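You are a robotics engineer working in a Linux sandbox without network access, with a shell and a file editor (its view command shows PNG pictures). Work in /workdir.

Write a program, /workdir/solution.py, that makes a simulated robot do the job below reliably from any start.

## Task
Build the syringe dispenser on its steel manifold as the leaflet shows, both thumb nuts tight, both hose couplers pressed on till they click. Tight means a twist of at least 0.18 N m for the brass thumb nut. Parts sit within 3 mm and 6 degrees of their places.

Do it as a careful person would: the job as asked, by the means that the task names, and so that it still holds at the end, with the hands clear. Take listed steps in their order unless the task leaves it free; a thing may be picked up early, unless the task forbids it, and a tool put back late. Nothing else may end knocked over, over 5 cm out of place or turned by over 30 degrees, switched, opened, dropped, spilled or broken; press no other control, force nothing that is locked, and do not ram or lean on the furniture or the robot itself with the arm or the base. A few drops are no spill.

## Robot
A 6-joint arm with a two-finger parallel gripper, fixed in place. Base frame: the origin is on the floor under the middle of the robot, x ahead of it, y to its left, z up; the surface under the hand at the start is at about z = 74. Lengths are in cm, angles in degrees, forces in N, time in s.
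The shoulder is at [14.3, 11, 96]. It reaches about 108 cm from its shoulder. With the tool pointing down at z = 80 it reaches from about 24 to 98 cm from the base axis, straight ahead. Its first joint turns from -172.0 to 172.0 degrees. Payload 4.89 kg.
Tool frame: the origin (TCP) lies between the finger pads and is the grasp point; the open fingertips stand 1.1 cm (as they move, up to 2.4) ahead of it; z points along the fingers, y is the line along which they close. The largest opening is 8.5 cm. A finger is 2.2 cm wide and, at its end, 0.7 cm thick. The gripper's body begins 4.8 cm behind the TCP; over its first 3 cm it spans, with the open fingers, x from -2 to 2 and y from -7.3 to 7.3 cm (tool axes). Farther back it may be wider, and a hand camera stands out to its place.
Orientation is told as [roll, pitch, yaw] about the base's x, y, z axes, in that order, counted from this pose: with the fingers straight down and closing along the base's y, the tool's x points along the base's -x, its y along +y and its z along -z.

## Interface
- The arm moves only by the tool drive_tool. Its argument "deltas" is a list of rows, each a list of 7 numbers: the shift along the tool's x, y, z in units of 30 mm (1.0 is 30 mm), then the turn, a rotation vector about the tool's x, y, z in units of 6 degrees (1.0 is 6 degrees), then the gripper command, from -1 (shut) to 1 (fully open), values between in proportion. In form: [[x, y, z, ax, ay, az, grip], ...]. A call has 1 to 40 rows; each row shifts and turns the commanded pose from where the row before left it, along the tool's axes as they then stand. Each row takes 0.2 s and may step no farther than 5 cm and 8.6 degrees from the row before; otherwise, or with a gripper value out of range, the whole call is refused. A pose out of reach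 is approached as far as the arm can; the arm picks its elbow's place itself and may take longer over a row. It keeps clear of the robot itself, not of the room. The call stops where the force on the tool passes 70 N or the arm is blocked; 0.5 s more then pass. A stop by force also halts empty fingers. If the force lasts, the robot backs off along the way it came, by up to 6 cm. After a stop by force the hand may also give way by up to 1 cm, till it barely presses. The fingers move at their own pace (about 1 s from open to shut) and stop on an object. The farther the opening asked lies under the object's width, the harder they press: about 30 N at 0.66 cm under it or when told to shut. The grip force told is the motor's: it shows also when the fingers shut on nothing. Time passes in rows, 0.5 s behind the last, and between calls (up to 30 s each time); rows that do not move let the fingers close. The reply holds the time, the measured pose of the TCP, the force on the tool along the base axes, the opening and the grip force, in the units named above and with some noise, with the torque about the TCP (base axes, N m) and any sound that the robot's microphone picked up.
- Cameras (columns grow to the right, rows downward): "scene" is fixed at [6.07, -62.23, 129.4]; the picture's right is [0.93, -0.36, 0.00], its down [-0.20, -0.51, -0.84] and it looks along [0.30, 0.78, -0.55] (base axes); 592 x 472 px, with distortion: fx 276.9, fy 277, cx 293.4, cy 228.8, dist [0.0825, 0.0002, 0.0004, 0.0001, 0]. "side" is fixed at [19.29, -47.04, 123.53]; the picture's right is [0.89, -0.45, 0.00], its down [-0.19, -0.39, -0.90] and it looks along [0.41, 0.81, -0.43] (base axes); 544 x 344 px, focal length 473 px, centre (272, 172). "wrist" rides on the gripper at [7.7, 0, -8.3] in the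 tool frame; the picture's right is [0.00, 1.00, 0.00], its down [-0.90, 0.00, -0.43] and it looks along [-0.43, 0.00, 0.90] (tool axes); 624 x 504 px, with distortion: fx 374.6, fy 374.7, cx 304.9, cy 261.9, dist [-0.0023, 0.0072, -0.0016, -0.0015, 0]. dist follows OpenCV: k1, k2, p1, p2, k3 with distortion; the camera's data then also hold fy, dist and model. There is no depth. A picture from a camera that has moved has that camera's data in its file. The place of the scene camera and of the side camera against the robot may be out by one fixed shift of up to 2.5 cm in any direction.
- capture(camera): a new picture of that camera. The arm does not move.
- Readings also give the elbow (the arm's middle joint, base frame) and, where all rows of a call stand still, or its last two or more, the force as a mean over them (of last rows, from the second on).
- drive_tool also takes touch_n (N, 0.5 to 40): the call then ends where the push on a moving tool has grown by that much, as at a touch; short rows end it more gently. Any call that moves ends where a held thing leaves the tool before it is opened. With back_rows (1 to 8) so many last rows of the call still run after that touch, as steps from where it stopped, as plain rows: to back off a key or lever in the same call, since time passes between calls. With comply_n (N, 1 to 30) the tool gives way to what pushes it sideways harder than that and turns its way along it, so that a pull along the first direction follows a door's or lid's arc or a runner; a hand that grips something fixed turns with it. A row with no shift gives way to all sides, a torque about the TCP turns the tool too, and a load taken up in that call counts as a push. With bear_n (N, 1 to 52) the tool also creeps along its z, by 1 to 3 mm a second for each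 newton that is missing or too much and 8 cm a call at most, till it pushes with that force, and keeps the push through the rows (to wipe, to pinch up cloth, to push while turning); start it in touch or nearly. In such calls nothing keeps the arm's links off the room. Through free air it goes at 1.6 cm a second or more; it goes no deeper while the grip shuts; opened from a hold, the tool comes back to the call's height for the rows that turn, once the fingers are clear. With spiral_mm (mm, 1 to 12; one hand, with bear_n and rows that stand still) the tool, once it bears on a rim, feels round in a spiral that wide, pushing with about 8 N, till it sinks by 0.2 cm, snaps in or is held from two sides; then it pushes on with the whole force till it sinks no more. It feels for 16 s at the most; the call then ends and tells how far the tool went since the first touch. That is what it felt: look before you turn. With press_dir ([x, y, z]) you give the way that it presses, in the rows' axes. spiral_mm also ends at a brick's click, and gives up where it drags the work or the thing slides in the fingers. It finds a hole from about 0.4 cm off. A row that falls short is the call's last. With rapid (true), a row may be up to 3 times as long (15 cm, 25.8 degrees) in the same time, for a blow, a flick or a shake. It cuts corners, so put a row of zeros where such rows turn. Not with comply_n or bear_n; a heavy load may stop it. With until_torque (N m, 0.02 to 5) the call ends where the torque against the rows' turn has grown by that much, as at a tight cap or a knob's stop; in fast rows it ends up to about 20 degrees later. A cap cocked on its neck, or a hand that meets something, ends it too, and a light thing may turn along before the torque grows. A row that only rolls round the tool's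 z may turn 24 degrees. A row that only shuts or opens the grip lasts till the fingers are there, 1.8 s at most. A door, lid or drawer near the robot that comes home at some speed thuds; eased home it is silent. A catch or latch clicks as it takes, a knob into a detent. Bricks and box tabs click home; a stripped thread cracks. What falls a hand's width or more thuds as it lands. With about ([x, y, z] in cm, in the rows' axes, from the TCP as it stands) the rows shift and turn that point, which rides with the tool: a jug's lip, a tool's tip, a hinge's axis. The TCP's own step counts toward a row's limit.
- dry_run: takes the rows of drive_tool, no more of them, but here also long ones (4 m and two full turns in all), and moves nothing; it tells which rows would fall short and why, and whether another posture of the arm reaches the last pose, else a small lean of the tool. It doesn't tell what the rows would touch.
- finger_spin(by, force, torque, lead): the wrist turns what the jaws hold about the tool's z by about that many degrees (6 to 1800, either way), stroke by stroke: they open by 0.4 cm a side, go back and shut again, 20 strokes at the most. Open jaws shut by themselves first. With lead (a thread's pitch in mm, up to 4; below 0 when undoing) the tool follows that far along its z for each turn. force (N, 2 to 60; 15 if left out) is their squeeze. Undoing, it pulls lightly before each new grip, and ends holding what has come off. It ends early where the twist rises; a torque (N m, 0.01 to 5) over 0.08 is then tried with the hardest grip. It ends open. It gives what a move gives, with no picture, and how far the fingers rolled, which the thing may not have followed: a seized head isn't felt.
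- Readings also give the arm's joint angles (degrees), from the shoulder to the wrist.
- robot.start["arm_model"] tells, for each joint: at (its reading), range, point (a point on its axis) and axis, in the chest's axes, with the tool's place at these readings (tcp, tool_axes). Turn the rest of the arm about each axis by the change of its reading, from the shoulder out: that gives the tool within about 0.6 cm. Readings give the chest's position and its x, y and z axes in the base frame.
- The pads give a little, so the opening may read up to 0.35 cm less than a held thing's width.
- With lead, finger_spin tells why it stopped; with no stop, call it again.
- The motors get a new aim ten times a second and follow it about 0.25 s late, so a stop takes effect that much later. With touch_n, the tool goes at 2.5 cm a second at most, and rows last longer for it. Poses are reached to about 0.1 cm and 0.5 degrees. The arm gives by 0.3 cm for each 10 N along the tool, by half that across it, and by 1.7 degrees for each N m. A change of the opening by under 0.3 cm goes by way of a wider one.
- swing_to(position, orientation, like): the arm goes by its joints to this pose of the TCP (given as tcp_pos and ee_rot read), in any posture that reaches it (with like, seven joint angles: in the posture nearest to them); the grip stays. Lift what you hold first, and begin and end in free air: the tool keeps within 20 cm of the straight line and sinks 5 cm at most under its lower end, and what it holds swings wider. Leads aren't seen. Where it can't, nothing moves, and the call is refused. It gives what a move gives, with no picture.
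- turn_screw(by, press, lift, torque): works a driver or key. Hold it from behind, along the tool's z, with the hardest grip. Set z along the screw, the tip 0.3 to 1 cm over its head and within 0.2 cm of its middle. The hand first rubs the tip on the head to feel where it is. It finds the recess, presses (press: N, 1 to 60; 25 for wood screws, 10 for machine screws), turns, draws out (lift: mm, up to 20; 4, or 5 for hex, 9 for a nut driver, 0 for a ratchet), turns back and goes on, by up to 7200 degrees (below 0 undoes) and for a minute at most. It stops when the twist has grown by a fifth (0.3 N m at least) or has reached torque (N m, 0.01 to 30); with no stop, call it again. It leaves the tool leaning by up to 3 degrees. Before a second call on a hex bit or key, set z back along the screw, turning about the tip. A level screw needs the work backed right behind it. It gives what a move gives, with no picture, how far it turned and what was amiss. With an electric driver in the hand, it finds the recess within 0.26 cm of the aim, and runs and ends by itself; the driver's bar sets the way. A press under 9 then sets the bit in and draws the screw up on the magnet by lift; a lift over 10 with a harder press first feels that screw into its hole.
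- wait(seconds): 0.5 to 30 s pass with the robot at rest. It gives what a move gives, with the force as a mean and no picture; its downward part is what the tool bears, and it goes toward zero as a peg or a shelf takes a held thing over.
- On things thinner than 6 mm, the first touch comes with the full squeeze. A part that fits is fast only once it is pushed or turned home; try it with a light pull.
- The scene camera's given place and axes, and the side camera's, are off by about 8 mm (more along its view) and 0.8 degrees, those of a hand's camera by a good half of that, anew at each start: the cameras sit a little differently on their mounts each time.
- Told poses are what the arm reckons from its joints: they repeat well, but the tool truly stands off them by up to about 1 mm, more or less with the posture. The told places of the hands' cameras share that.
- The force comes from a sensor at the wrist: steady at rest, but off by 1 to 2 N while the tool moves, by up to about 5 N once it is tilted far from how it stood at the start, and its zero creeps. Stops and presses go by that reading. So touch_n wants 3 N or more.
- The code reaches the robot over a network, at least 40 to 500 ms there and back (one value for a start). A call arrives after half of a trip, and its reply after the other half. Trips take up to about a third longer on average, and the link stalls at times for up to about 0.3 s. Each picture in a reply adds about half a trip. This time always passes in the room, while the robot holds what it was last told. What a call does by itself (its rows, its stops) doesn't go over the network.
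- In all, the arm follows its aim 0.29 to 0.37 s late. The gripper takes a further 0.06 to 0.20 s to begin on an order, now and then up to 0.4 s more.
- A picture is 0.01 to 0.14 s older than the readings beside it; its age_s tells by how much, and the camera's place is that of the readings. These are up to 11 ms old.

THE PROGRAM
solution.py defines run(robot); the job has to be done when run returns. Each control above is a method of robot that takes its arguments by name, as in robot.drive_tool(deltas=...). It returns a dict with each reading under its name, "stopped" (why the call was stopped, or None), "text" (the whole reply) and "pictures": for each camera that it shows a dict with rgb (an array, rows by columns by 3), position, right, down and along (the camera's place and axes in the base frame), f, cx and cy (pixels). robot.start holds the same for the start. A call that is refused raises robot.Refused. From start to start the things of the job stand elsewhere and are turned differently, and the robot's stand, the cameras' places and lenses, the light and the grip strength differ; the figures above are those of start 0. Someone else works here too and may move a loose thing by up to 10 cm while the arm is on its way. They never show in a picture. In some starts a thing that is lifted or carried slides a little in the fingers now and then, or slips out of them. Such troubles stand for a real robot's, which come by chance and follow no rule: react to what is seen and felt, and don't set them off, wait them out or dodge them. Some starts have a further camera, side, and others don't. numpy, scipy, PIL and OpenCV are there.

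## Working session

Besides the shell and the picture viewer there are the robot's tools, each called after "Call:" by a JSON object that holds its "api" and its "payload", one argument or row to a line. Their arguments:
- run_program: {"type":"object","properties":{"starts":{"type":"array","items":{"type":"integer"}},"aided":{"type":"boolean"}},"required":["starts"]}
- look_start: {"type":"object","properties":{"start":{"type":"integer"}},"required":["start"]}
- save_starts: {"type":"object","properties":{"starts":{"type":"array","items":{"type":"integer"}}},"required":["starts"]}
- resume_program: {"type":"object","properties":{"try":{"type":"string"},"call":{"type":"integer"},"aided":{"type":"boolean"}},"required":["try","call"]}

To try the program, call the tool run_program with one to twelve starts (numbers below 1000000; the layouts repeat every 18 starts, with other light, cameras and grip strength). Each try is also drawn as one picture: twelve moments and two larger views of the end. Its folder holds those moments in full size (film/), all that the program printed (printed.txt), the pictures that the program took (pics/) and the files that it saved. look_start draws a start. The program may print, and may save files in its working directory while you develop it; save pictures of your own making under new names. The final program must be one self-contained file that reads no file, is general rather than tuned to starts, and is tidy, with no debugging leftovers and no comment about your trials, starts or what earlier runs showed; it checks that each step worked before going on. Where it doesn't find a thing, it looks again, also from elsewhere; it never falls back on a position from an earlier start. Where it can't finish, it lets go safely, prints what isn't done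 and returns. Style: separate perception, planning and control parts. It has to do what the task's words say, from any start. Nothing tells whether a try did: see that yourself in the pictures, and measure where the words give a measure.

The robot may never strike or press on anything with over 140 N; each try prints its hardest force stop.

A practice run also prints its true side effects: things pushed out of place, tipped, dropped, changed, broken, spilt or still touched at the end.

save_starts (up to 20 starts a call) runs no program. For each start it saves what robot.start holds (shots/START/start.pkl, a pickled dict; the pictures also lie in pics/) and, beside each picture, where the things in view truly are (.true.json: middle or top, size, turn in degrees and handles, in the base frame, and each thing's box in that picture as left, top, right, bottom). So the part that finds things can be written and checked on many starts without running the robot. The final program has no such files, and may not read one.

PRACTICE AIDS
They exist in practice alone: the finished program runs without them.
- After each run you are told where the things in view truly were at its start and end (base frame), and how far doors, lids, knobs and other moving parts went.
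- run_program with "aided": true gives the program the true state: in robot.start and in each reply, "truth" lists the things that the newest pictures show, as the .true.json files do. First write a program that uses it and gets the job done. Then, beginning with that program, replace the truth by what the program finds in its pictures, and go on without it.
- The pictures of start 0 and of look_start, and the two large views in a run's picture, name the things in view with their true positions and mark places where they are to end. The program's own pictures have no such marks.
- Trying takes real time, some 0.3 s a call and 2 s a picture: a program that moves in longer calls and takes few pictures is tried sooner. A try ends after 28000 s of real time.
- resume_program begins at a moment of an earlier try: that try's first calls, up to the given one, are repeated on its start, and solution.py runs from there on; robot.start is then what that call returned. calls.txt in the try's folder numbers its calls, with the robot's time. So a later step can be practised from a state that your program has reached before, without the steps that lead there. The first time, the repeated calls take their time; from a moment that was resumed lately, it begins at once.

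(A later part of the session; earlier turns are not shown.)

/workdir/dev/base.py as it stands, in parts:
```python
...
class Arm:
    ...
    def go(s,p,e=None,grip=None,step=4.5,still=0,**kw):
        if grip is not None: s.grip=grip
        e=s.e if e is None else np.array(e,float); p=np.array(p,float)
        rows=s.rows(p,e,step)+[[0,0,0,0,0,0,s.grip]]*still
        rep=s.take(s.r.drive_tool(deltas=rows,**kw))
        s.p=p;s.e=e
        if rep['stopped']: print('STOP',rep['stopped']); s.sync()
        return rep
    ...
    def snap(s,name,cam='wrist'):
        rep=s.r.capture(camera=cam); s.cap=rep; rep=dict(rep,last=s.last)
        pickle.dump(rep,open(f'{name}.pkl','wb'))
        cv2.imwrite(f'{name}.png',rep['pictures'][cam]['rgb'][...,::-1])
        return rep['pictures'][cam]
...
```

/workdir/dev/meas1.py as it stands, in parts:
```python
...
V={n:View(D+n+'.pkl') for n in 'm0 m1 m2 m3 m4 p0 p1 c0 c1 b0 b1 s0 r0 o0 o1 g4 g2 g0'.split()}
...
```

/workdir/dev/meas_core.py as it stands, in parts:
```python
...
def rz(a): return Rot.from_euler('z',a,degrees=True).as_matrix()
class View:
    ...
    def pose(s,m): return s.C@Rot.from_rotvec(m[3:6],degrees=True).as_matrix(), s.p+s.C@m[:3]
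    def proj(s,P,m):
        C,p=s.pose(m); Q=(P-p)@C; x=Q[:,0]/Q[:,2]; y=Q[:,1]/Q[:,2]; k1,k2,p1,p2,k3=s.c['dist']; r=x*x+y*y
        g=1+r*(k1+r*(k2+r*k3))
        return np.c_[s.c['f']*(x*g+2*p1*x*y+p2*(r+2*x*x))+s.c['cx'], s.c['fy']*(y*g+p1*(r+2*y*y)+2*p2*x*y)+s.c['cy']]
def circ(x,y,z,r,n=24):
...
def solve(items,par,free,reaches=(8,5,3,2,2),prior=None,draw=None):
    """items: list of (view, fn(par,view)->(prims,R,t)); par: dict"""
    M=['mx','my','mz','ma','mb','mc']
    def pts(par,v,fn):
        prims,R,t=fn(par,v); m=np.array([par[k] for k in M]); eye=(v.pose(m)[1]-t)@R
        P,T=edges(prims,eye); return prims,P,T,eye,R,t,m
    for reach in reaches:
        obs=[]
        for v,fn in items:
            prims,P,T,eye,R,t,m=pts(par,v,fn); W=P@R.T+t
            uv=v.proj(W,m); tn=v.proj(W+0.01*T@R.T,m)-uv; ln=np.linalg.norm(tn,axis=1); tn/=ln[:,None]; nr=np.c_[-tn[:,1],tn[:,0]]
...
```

View /tmp/v1.png

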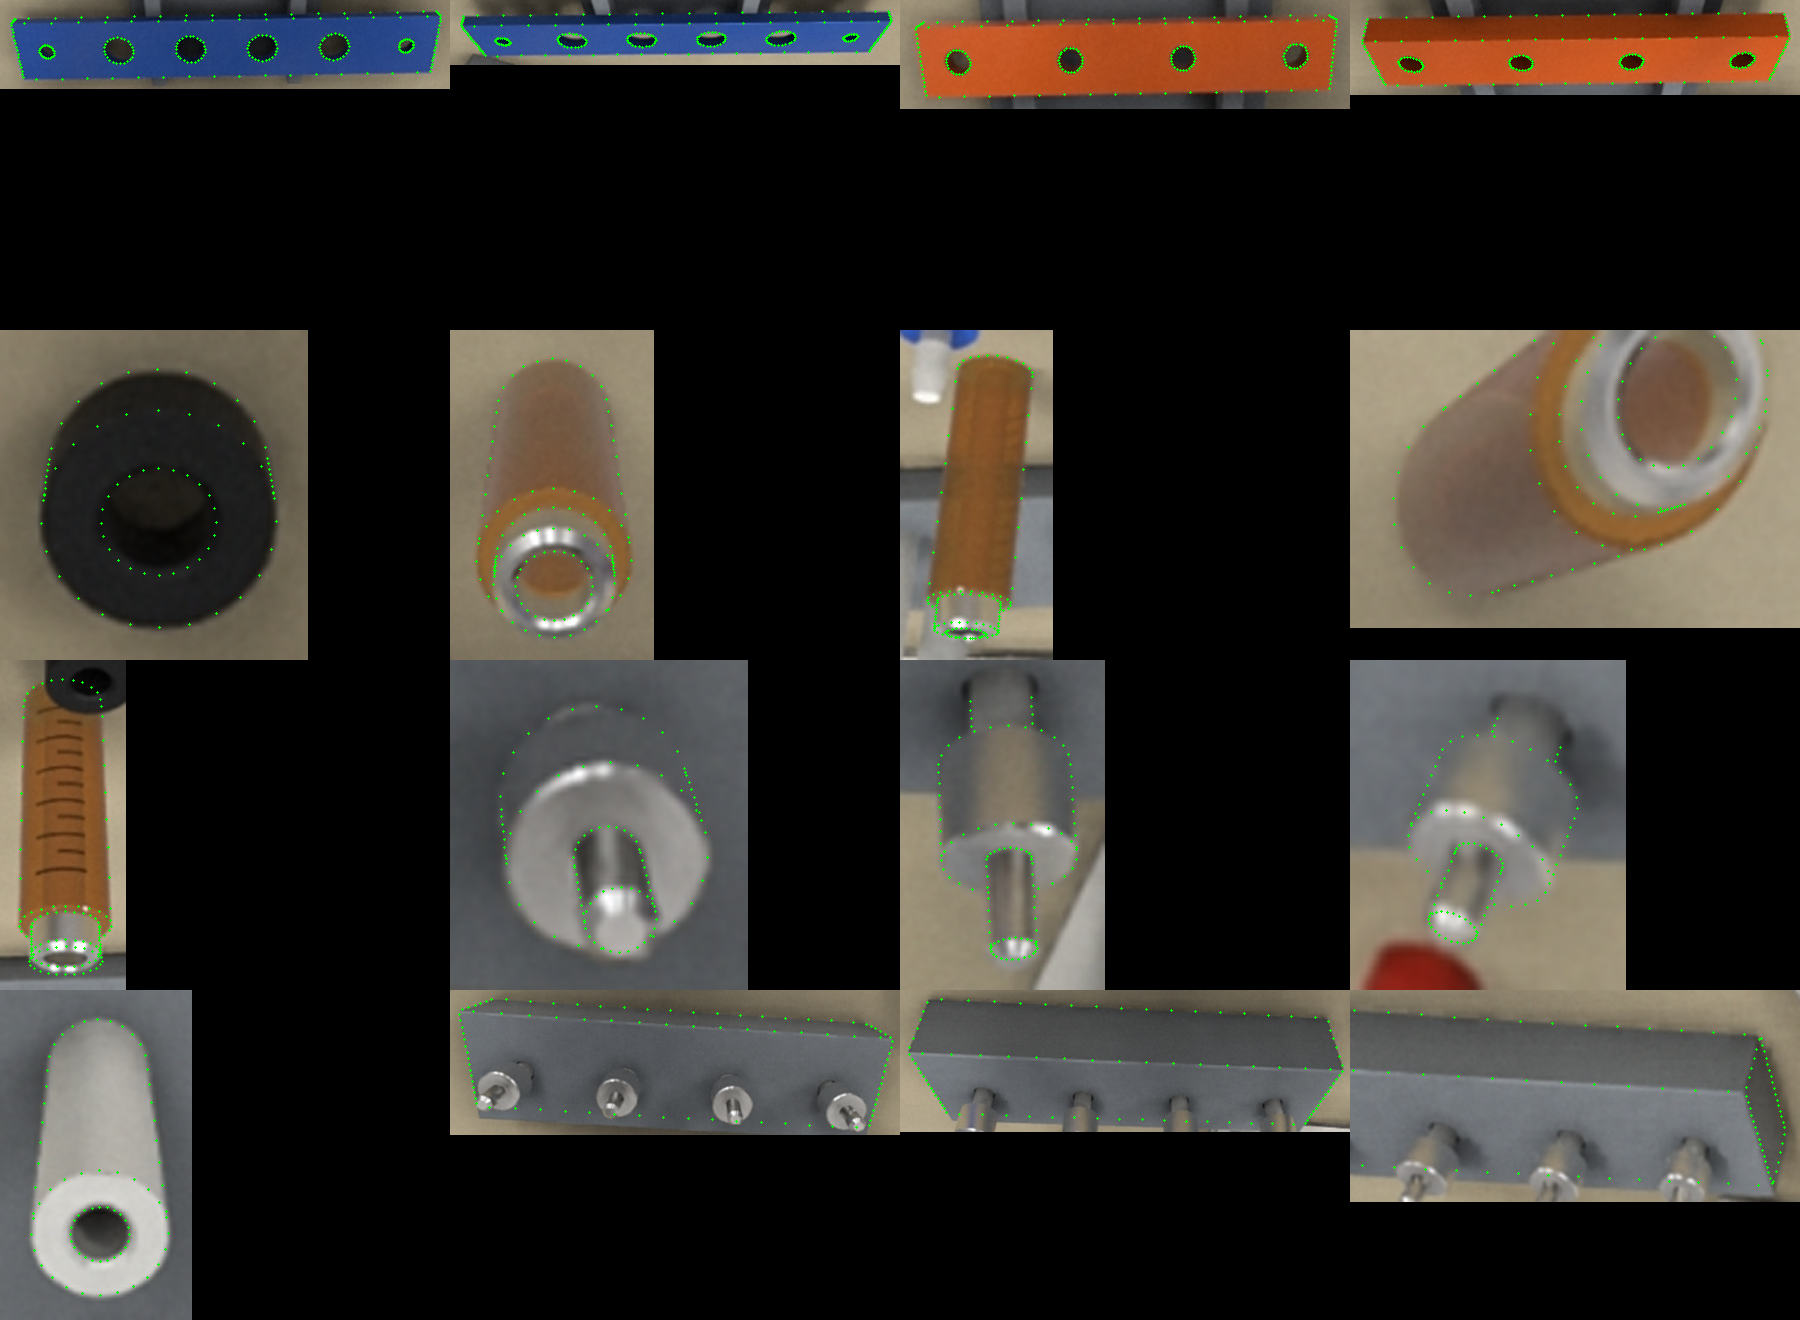

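```bash
cd /workdir/dev && python3 - <<'EOF'
import re
s=open('meas_core.py').read()
s=s.replace("g=1+r*(k1+r*(k2+r*k3))","g=(1+r*(k1+m[7]/100+r*(k2+r*k3)))*(1+m[6]/100)").replace("M=['mx','my','mz','ma','mb','mc']","M=['mx','my','mz','ma','mb','mc','mf','mk','mu','mv']")
s=s.replace("+s.c['cx'],","+s.c['cx']+m[8],").replace("+s.c['cy']]","+s.c['cy']+m[9]]")
open('meas_core.py','w').write(s)
EOF
cat > meas4.py <<'EOF'
from meas1 import *
par=pickle.load(open('/tmp/par2.pkl','rb')); par.update(mf=0,mk=0,mu=0,mv=0,PX=63.07,PY=-15.83,PA=-56.7,BX=57.19,BY=-19.7,BA=-56.7,th=11.1,tr=.27)
M='mx my mz ma mb mc'.split()
def plate(p,v): return [('b',-10.5,10.5,-1.6,1.6,1.6,2.2)]+[('o',k*3.6,0,2.2,.74) for k in (-1.5,-.5,.5,1.5)]+[('o',k*9,0,2.2,.365) for k in (-1,1)],rz(p['PA']),np.array([p['PX'],p['PY'],p['Z']])
def bar(p,v): return [('b',-6.6,6.6,-1.1,1.1,1.6,2.6)]+[('o',k*3.6,0,2.6,.385) for k in (-1.5,-.5,.5,1.5)],rz(p['BA']),np.array([p['BX'],p['BY'],p['Z']])
it=[(V[n],man) for n in 'm0 m1 m2 m3 m4 g0'.split()]+[(V[n],f) for n in 'c0 c1 g2'.split() for f in (plate,bar)]
F='X Y A H Z PX PY PA BX BY BA'.split()
p0=solve(it,par,M+F,reaches=(3,2,2))
p1=solve(it,par,M+F+['mf'],reaches=(3,2,2))
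p2=solve(it,p1,M+F+['mf','mk'],reaches=(2,2))
p2=solve(it,p1,M+F+['mf','mk','mu','mv'],reaches=(2,2,2))
pickle.dump(p1,open('/tmp/par3.pkl','wb'))
for n in ('a0','a1','a2','a3'): V[n]=View(f'/workdir/runs/003_start4/{n}.pkl')
m=np.array([p1[k] for k in M+['mf','mk','mu','mv']])
def ray(n,u,v):
    w=V[n]; C,p=w.pose(m); K=np.array([[w.c['f']*(1+m[6]/100),0,w.c['cx']],[0,w.c['fy']*(1+m[6]/100),w.c['cy']],[0,0,1]])
    x=cv2.undistortPoints(np.array([[[u,v]]],float),K,w.c['dist'])[0,0]; return p,C@[*x,1]
def at(n,u,v,z): p,d=ray(n,u,v); return (p+d*(z-p[2])/d[2]).round(2)
def tri(*obs):
    A=np.zeros((3,3));b=np.zeros(3)
    for o in obs:
        p,d=ray(*o); d=d/np.linalg.norm(d); Q=np.eye(3)-np.outer(d,d); A+=Q;b+=Q@p
    return np.linalg.solve(A,b).round(2)
print('coupler',at('b0',307,93,77),'nut',at('o0',379,176,75.4))
print('board',[at('s0',*q,75.2) for q in ((252,166),(568,144),(531,317),(270,331))],[at('s0',*q,76.4) for q in ((411,208),(518,200),(406,304),(500,298))])
f=lambda x,y:(623-x/2.4,503-y/2.4)
print('leaflet',tri(('a1',*f(238,764)),('a2',*f(265,914))),tri(('a1',*f(1120,843)),('a2',*f(1450,1033))),tri(('a1',*f(1108,210)),('a2',*f(1418,197))),tri(('a1',*f(637,207)),('a2',*f(782,192))))
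print(ray('a2',*f(1490,130)))
print('rest',[at('c0',*q,74.5) for q in ((218,118),(385,115))],[at('c0',*q,75.6) for q in ((231,121),(243,121),(358,118),(371,118),(248,300),(361,299))])
EOF
python3 meas4.py
```

```text
rms med 0.361 {'mx': -0.005, 'my': 0.038, 'mz': 0.298, 'ma': -0.299, 'mb': -0.171, 'mc': 0.45, 'X': 69.302, 'Y': 7.084, 'A': -69.749, 'H': 2.576, 'Z': 73.95, 'PX': 63.052, 'PY': -15.838, 'PA': -56.496, 'BX': 57.217, 'BY': -19.712, 'BA': -56.448}
rms med 0.36 {'mx': -0.004, 'my': 0.038, 'mz': 0.296, 'ma': -0.299, 'mb': -0.174, 'mc': 0.451, 'X': 69.302, 'Y': 7.085, 'A': -69.745, 'H': 2.577, 'Z': 73.95, 'PX': 63.051, 'PY': -15.838, 'PA': -56.499, 'BX': 57.217, 'BY': -19.712, 'BA': -56.451, 'mf': 0.01}
rms med 0.352 {'mx': -0.014, 'my': 0.047, 'mz': 0.297, 'ma': -0.293, 'mb': -0.144, 'mc': 0.463, 'X': 69.303, 'Y': 7.088, 'A': -69.751, 'H': 2.58, 'Z': 73.957, 'PX': 63.052, 'PY': -15.831, 'PA': -56.518, 'BX': 57.221, 'BY': -19.708, 'BA': -56.498, 'mf': 0.252, 'mk': -1.735}
rms med 0.344 {'mx': -0.032, 'my': 0.038, 'mz': 0.293, 'ma': -0.235, 'mb': -0.43, 'mc': 0.486, 'X': 69.306, 'Y': 7.088, 'A': -69.79, 'H': 2.583, 'Z': 73.956, 'PX': 63.059, 'PY': -15.833, 'PA': -56.554, 'BX': 57.222, 'BY': -19.712, 'BA': -56.596, 'mf': 0.272, 'mk': -1.53, 'mu': -2.239, 'mv': -0.559}
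coupler [55.37 29.75 77.  ] nut [54.44 47.19 75.4 ]
board [array([66.68, 22.1 , 75.2 ]), array([65.64, 38.7 , 75.2 ]), array([76.44, 39.57, 75.2 ]), array([77.44, 22.57, 75.2 ])] [array([68.67, 30.54, 76.4 ]), array([68.27, 36.12, 76.4 ]), array([74.64, 30.95, 76.4 ]), array([74.26, 36.51, 76.4 ])]
leaflet [89.53 32.27 74.23] [83.91 -9.68 74.42] [97.82 -9.3  98.67] [100.84  11.97  98.63]
(array([ 65.28611634,  12.98543201, 102.31784462]), array([ 1.10734716, -0.81433279, -0.06051357]))
rest [array([ 57.78, -25.12,  74.5 ]), array([ 52.38, -16.97,  74.5 ])] [array([ 57.32, -24.29,  75.6 ]), array([ 56.96, -23.72,  75.6 ]), array([ 53.37, -18.38,  75.6 ]), array([ 52.98, -17.77,  75.6 ]), array([ 67.1 , -17.87,  75.6 ]), array([ 62.82, -11.26,  75.6 ])]
```

```bash
cd /workdir
cat dev/base.py > solution.py; cat >> solution.py <<'EOF'
def run(robot):
    a=Arm(robot)
    T={}
    def note():
        for t in a.cap.get('truth') or []: T[(t['name'],round(t['centre'][0]),round(t['centre'][1]))]=t
    M=[t for t in robot.start['truth'] if 'manifold' in t['name']][0]['centre']
    a.go([a.p[0],a.p[1],118])
    ys=[-45,-15,15,45]
    if a.p[1]>0: ys=ys[::-1]
    for i,y in enumerate(ys):
        a.go([46,y,120]); a.snap(f'o{i}'); note()
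    a.go([M[0]-6,M[1],106]); a.snap('c0'); note()
    for i,yaw in enumerate((0,-100,100)):
        a.go([M[0],M[1],94],[0,0,yaw]); a.snap(f'c{i+1}'); note()
    a.go([M[0],M[1],108],[0,0,0])
    k=0
    for dx,dys in ((-18,(-27,0,25,48)),(0,(46,23,-3,-28))):
        for dy in dys:
            a.go([M[0]+dx,M[1]+dy,108]); a.snap(f's{k}'); note(); k+=1
    pickle.dump(list(T.values()),open('truth.pkl','wb'))
EOF
```

```text
(no output)
```

Call:
{"api": "run_program", "payload": {
  "starts": [0,1,2,5],
  "aided": true
}}

```text
start 0: the program ran to its end; ended at 60 s after 34 calls; force stops 0; side effects: none; picture: runs/008_start0/film.png
truly, at the start (base frame, cm): dispenser manifold middle [70.1, 20.9, 79.6], turned 179.0 degrees; seal ring middle [63.3, 75.0, 74.5], turned 61.0 degrees; amber barrel middle [74.7, 65.2, 77.2], turned 121.0 degrees; plunger middle [75.2, 8.9, 77.8], turned -96.0 degrees; seal ring middle [47.4, 51.4, 74.5], turned 65.0 degrees; amber barrel middle [79.4, 38.7, 77.2], turned -16.0 degrees; plunger middle [74.6, 4.4, 77.8], turned -96.0 degrees; seal ring middle [56.4, 29.2, 74.5], turned 107.0 degrees; amber barrel middle [52.2, 49.5, 74.9], turned -113.0 degrees; plunger middle [74.1, -0.2, 77.8], turned -96.0 degrees; seal ring middle [53.0, 15.0, 74.5], turned -27.0 degrees; amber barrel middle [60.8, 54.6, 77.2], turned 147.0 degrees; plunger middle [73.6, -4.8, 77.8], turned -96.0 degrees; clamp plate middle [64.9, 4.4, 75.9], turned -78.0 degrees; drive bar middle [58.0, 2.9, 76.1], turned -78.0 degrees; spacer sleeve middle [70.1, 45.7, 78.5], turned -100.0 degrees
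truly, at the end (base frame, cm): dispenser manifold middle [70.1, 20.9, 79.6], turned 179.0 degrees; seal ring middle [63.3, 75.0, 74.5], turned 61.0 degrees; amber barrel middle [74.7, 65.2, 77.2], turned 121.0 degrees; plunger middle [75.2, 8.9, 77.8], turned -96.0 degrees; seal ring middle [47.4, 51.4, 74.5], turned 65.0 degrees; amber barrel middle [79.4, 38.7, 77.2], turned -16.0 degrees; plunger middle [74.6, 4.4, 77.8], turned -96.0 degrees; seal ring middle [56.4, 29.2, 74.5], turned 107.0 degrees; amber barrel middle [52.2, 49.5, 74.9], turned -113.0 degrees; plunger middle [74.1, -0.2, 77.8], turned -96.0 degrees; seal ring middle [53.0, 15.0, 74.5], turned -27.0 degrees; amber barrel middle [60.8, 54.6, 77.2], turned 147.0 degrees; plunger middle [73.6, -4.8, 77.8], turned -96.0 degrees; clamp plate middle [64.9, 4.4, 75.9], turned -78.0 degrees; drive bar middle [58.0, 2.9, 76.1], turned -78.0 degrees; spacer sleeve middle [70.1, 45.7, 78.5], turned -100.0 degrees

start 1: the program ran to its end; ended at 53 s after 34 calls; force stops 0; side effects: none; picture: runs/008_start1/film.png
truly, at the start (base frame, cm): dispenser manifold middle [59.9, -34.6, 79.6], turned 71.0 degrees; seal ring middle [42.4, -12.8, 74.5], turned -164.0 degrees; amber barrel middle [50.8, 4.8, 77.2], turned -130.0 degrees; plunger middle [66.1, -51.9, 77.8], turned -96.0 degrees; seal ring middle [70.5, -39.6, 74.5], turned -119.0 degrees; amber barrel middle [51.1, -0.6, 77.2], turned 88.0 degrees; plunger middle [65.7, -56.5, 77.8], turned -96.0 degrees; seal ring middle [80.7, 5.8, 74.5], turned 153.0 degrees; amber barrel middle [80.3, 8.4, 77.2], turned -89.0 degrees; plunger middle [65.2, -61.1, 77.8], turned -96.0 degrees; seal ring middle [48.8, -22.2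, 74.5], turned 82.0 degrees; amber barrel middle [53.6, -5.0, 78.3], turned 131.0 degrees; plunger middle [64.8, -65.7, 77.8], turned -96.0 degrees; clamp plate middle [46.8, -55.7, 75.9], turned -79.0 degrees; drive bar middle [40.0, -57.0, 76.1], turned -79.0 degrees; spacer sleeve middle [52.9, -15.6, 78.5], turned -83.0 degrees
truly, at the end (base frame, cm): dispenser manifold middle [59.9, -34.6, 79.6], turned 71.0 degrees; seal ring middle [42.4, -12.8, 74.5], turned -164.0 degrees; amber barrel middle [50.8, 4.8, 77.2], turned -130.0 degrees; plunger middle [66.1, -51.9, 77.8], turned -96.0 degrees; seal ring middle [70.5, -39.6, 74.5], turned -119.0 degrees; amber barrel middle [51.1, -0.6, 77.2], turned 88.0 degrees; plunger middle [65.7, -56.5, 77.8], turned -96.0 degrees; seal ring middle [80.7, 5.8, 74.5], turned 153.0 degrees; amber barrel middle [80.3, 8.4, 77.2], turned -89.0 degrees; plunger middle [65.2, -61.1, 77.8], turned -96.0 degrees; seal ring middle [48.8, -22.2, 74.5], turned 82.0 degrees; amber barrel middle [53.6, -5.0, 78.3], turned 131.0 degrees; plunger middle [64.8, -65.7, 77.8], turned -96.0 degrees; clamp plate middle [46.8, -55.7, 75.9], turned -79.0 degrees; drive bar middle [40.0, -57.0, 76.1], turned -79.0 degrees; spacer sleeve middle [52.9, -15.6, 78.5], turned -83.0 degrees

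start 2: the program ran to its end; ended at 49 s after 34 calls; force stops 0; side effects: none; picture: runs/008_start2/film.png
truly, at the start (base frame, cm): dispenser manifold middle [71.3, 20.4, 79.6], turned -91.0 degrees; seal ring middle [63.3, 17.4, 74.5], turned -79.0 degrees; amber barrel middle [52.4, 43.7, 77.2], turned -163.0 degrees; plunger middle [72.6, 0.4, 77.8], turned -78.0 degrees; seal ring middle [64.8, 56.4, 74.5], turned 176.0 degrees; amber barrel middle [50.8, 37.7, 77.2], turned -142.0 degrees; plunger middle [73.5, -4.1, 77.8], turned -78.0 degrees; seal ring middle [51.0, 15.8, 74.5], turned -126.0 degrees; amber barrel middle [66.3, 38.7, 74.9], turned 87.0 degrees; plunger middle [74.5, -8.6, 77.8], turned -78.0 degrees; seal ring middle [58.9, 31.6, 74.5], turned 177.0 degrees; amber barrel middle [80.2, 57.6, 77.2], turned -56.0 degrees; plunger middle [75.4, -13.1, 77.8], turned -78.0 degrees; clamp plate middle [57.5, 1.9, 75.9], turned -59.0 degrees; drive bar middle [51.5, -1.7, 76.1], turned -59.0 degrees; spacer sleeve middle [72.8, 40.4, 78.5], turned -90.0 degrees
truly, at the end (base frame, cm): dispenser manifold middle [71.3, 20.4, 79.6], turned -91.0 degrees; seal ring middle [63.3, 17.4, 74.5], turned -79.0 degrees; amber barrel middle [52.4, 43.7, 77.2], turned -163.0 degrees; plunger middle [72.6, 0.4, 77.8], turned -78.0 degrees; seal ring middle [64.8, 56.4, 74.5], turned 176.0 degrees; amber barrel middle [50.8, 37.7, 77.2], turned -142.0 degrees; plunger middle [73.5, -4.1, 77.8], turned -78.0 degrees; seal ring middle [51.0, 15.8, 74.5], turned -126.0 degrees; amber barrel middle [66.3, 38.7, 74.9], turned 87.0 degrees; plunger middle [74.5, -8.6, 77.8], turned -78.0 degrees; seal ring middle [58.9, 31.6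, 74.5], turned 177.0 degrees; amber barrel middle [80.2, 57.6, 77.2], turned -56.0 degrees; plunger middle [75.4, -13.1, 77.8], turned -78.0 degrees; clamp plate middle [57.5, 1.9, 75.9], turned -59.0 degrees; drive bar middle [51.5, -1.7, 76.1], turned -59.0 degrees; spacer sleeve middle [72.8, 40.4, 78.5], turned -90.0 degrees

start 5: the program ran to its end; ended at 51 s after 34 calls; force stops 0; side effects: none; picture: runs/008_start5/film.png
truly, at the start (base frame, cm): dispenser manifold middle [56.4, 13.5, 79.6], turned -97.0 degrees; seal ring middle [53.8, 44.7, 74.5], turned -19.0 degrees; amber barrel middle [53.2, 49.0, 77.2], turned -104.0 degrees; plunger middle [64.3, -3.6, 77.8], turned -77.0 degrees; seal ring middle [39.5, 29.8, 74.5], turned 54.0 degrees; amber barrel middle [68.6, 7.8, 77.2], turned -27.0 degrees; plunger middle [65.3, -8.1, 77.8], turned -77.0 degrees; seal ring middle [53.3, 37.0, 74.5], turned 90.0 degrees; amber barrel middle [43.5, 29.1, 75.3], turned 111.0 degrees; plunger middle [66.4, -12.6, 77.8], turned -77.0 degrees; seal ring middle [46.2, 3.9, 74.5], turned 36.0 degrees; amber barrel middle [61.7, 28.2, 77.2], turned -168.0 degrees; plunger middle [67.5, -17.0, 77.8], turned -77.0 degrees; clamp plate middle [56.3, -16.0, 75.9], turned -95.0 degrees; drive bar middle [49.4, -15.4, 76.1], turned -95.0 degrees; spacer sleeve middle [59.5, 33.5, 78.5], turned -90.0 degrees
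truly, at the end (base frame, cm): dispenser manifold middle [56.4, 13.5, 79.6], turned -97.0 degrees; seal ring middle [53.8, 44.7, 74.5], turned -19.0 degrees; amber barrel middle [53.2, 49.0, 77.2], turned -104.0 degrees; plunger middle [64.3, -3.6, 77.8], turned -77.0 degrees; seal ring middle [39.5, 29.8, 74.5], turned 54.0 degrees; amber barrel middle [68.6, 7.8, 77.2], turned -27.0 degrees; plunger middle [65.3, -8.1, 77.8], turned -77.0 degrees; seal ring middle [53.3, 37.0, 74.5], turned 90.0 degrees; amber barrel middle [43.5, 29.1, 75.3], turned 111.0 degrees; plunger middle [66.4, -12.6, 77.8], turned -77.0 degrees; seal ring middle [46.2, 3.9, 74.5], turned 36.0 degrees; amber barrel middle [61.7, 28.2, 77.2], turned -168.0 degrees; plunger middle [67.5, -17.0, 77.8], turned -77.0 degrees; clamp plate middle [56.3, -16.0, 75.9], turned -95.0 degrees; drive bar middle [49.4, -15.4, 76.1], turned -95.0 degrees; spacer sleeve middle [59.5, 33.5, 78.5], turned -90.0 degrees
```

```bash
ls /workdir/runs
```

```text
002_start4
003_start4
004_start4
005_start4
007_start0
008_start0
008_start1
008_start2
008_start5
```

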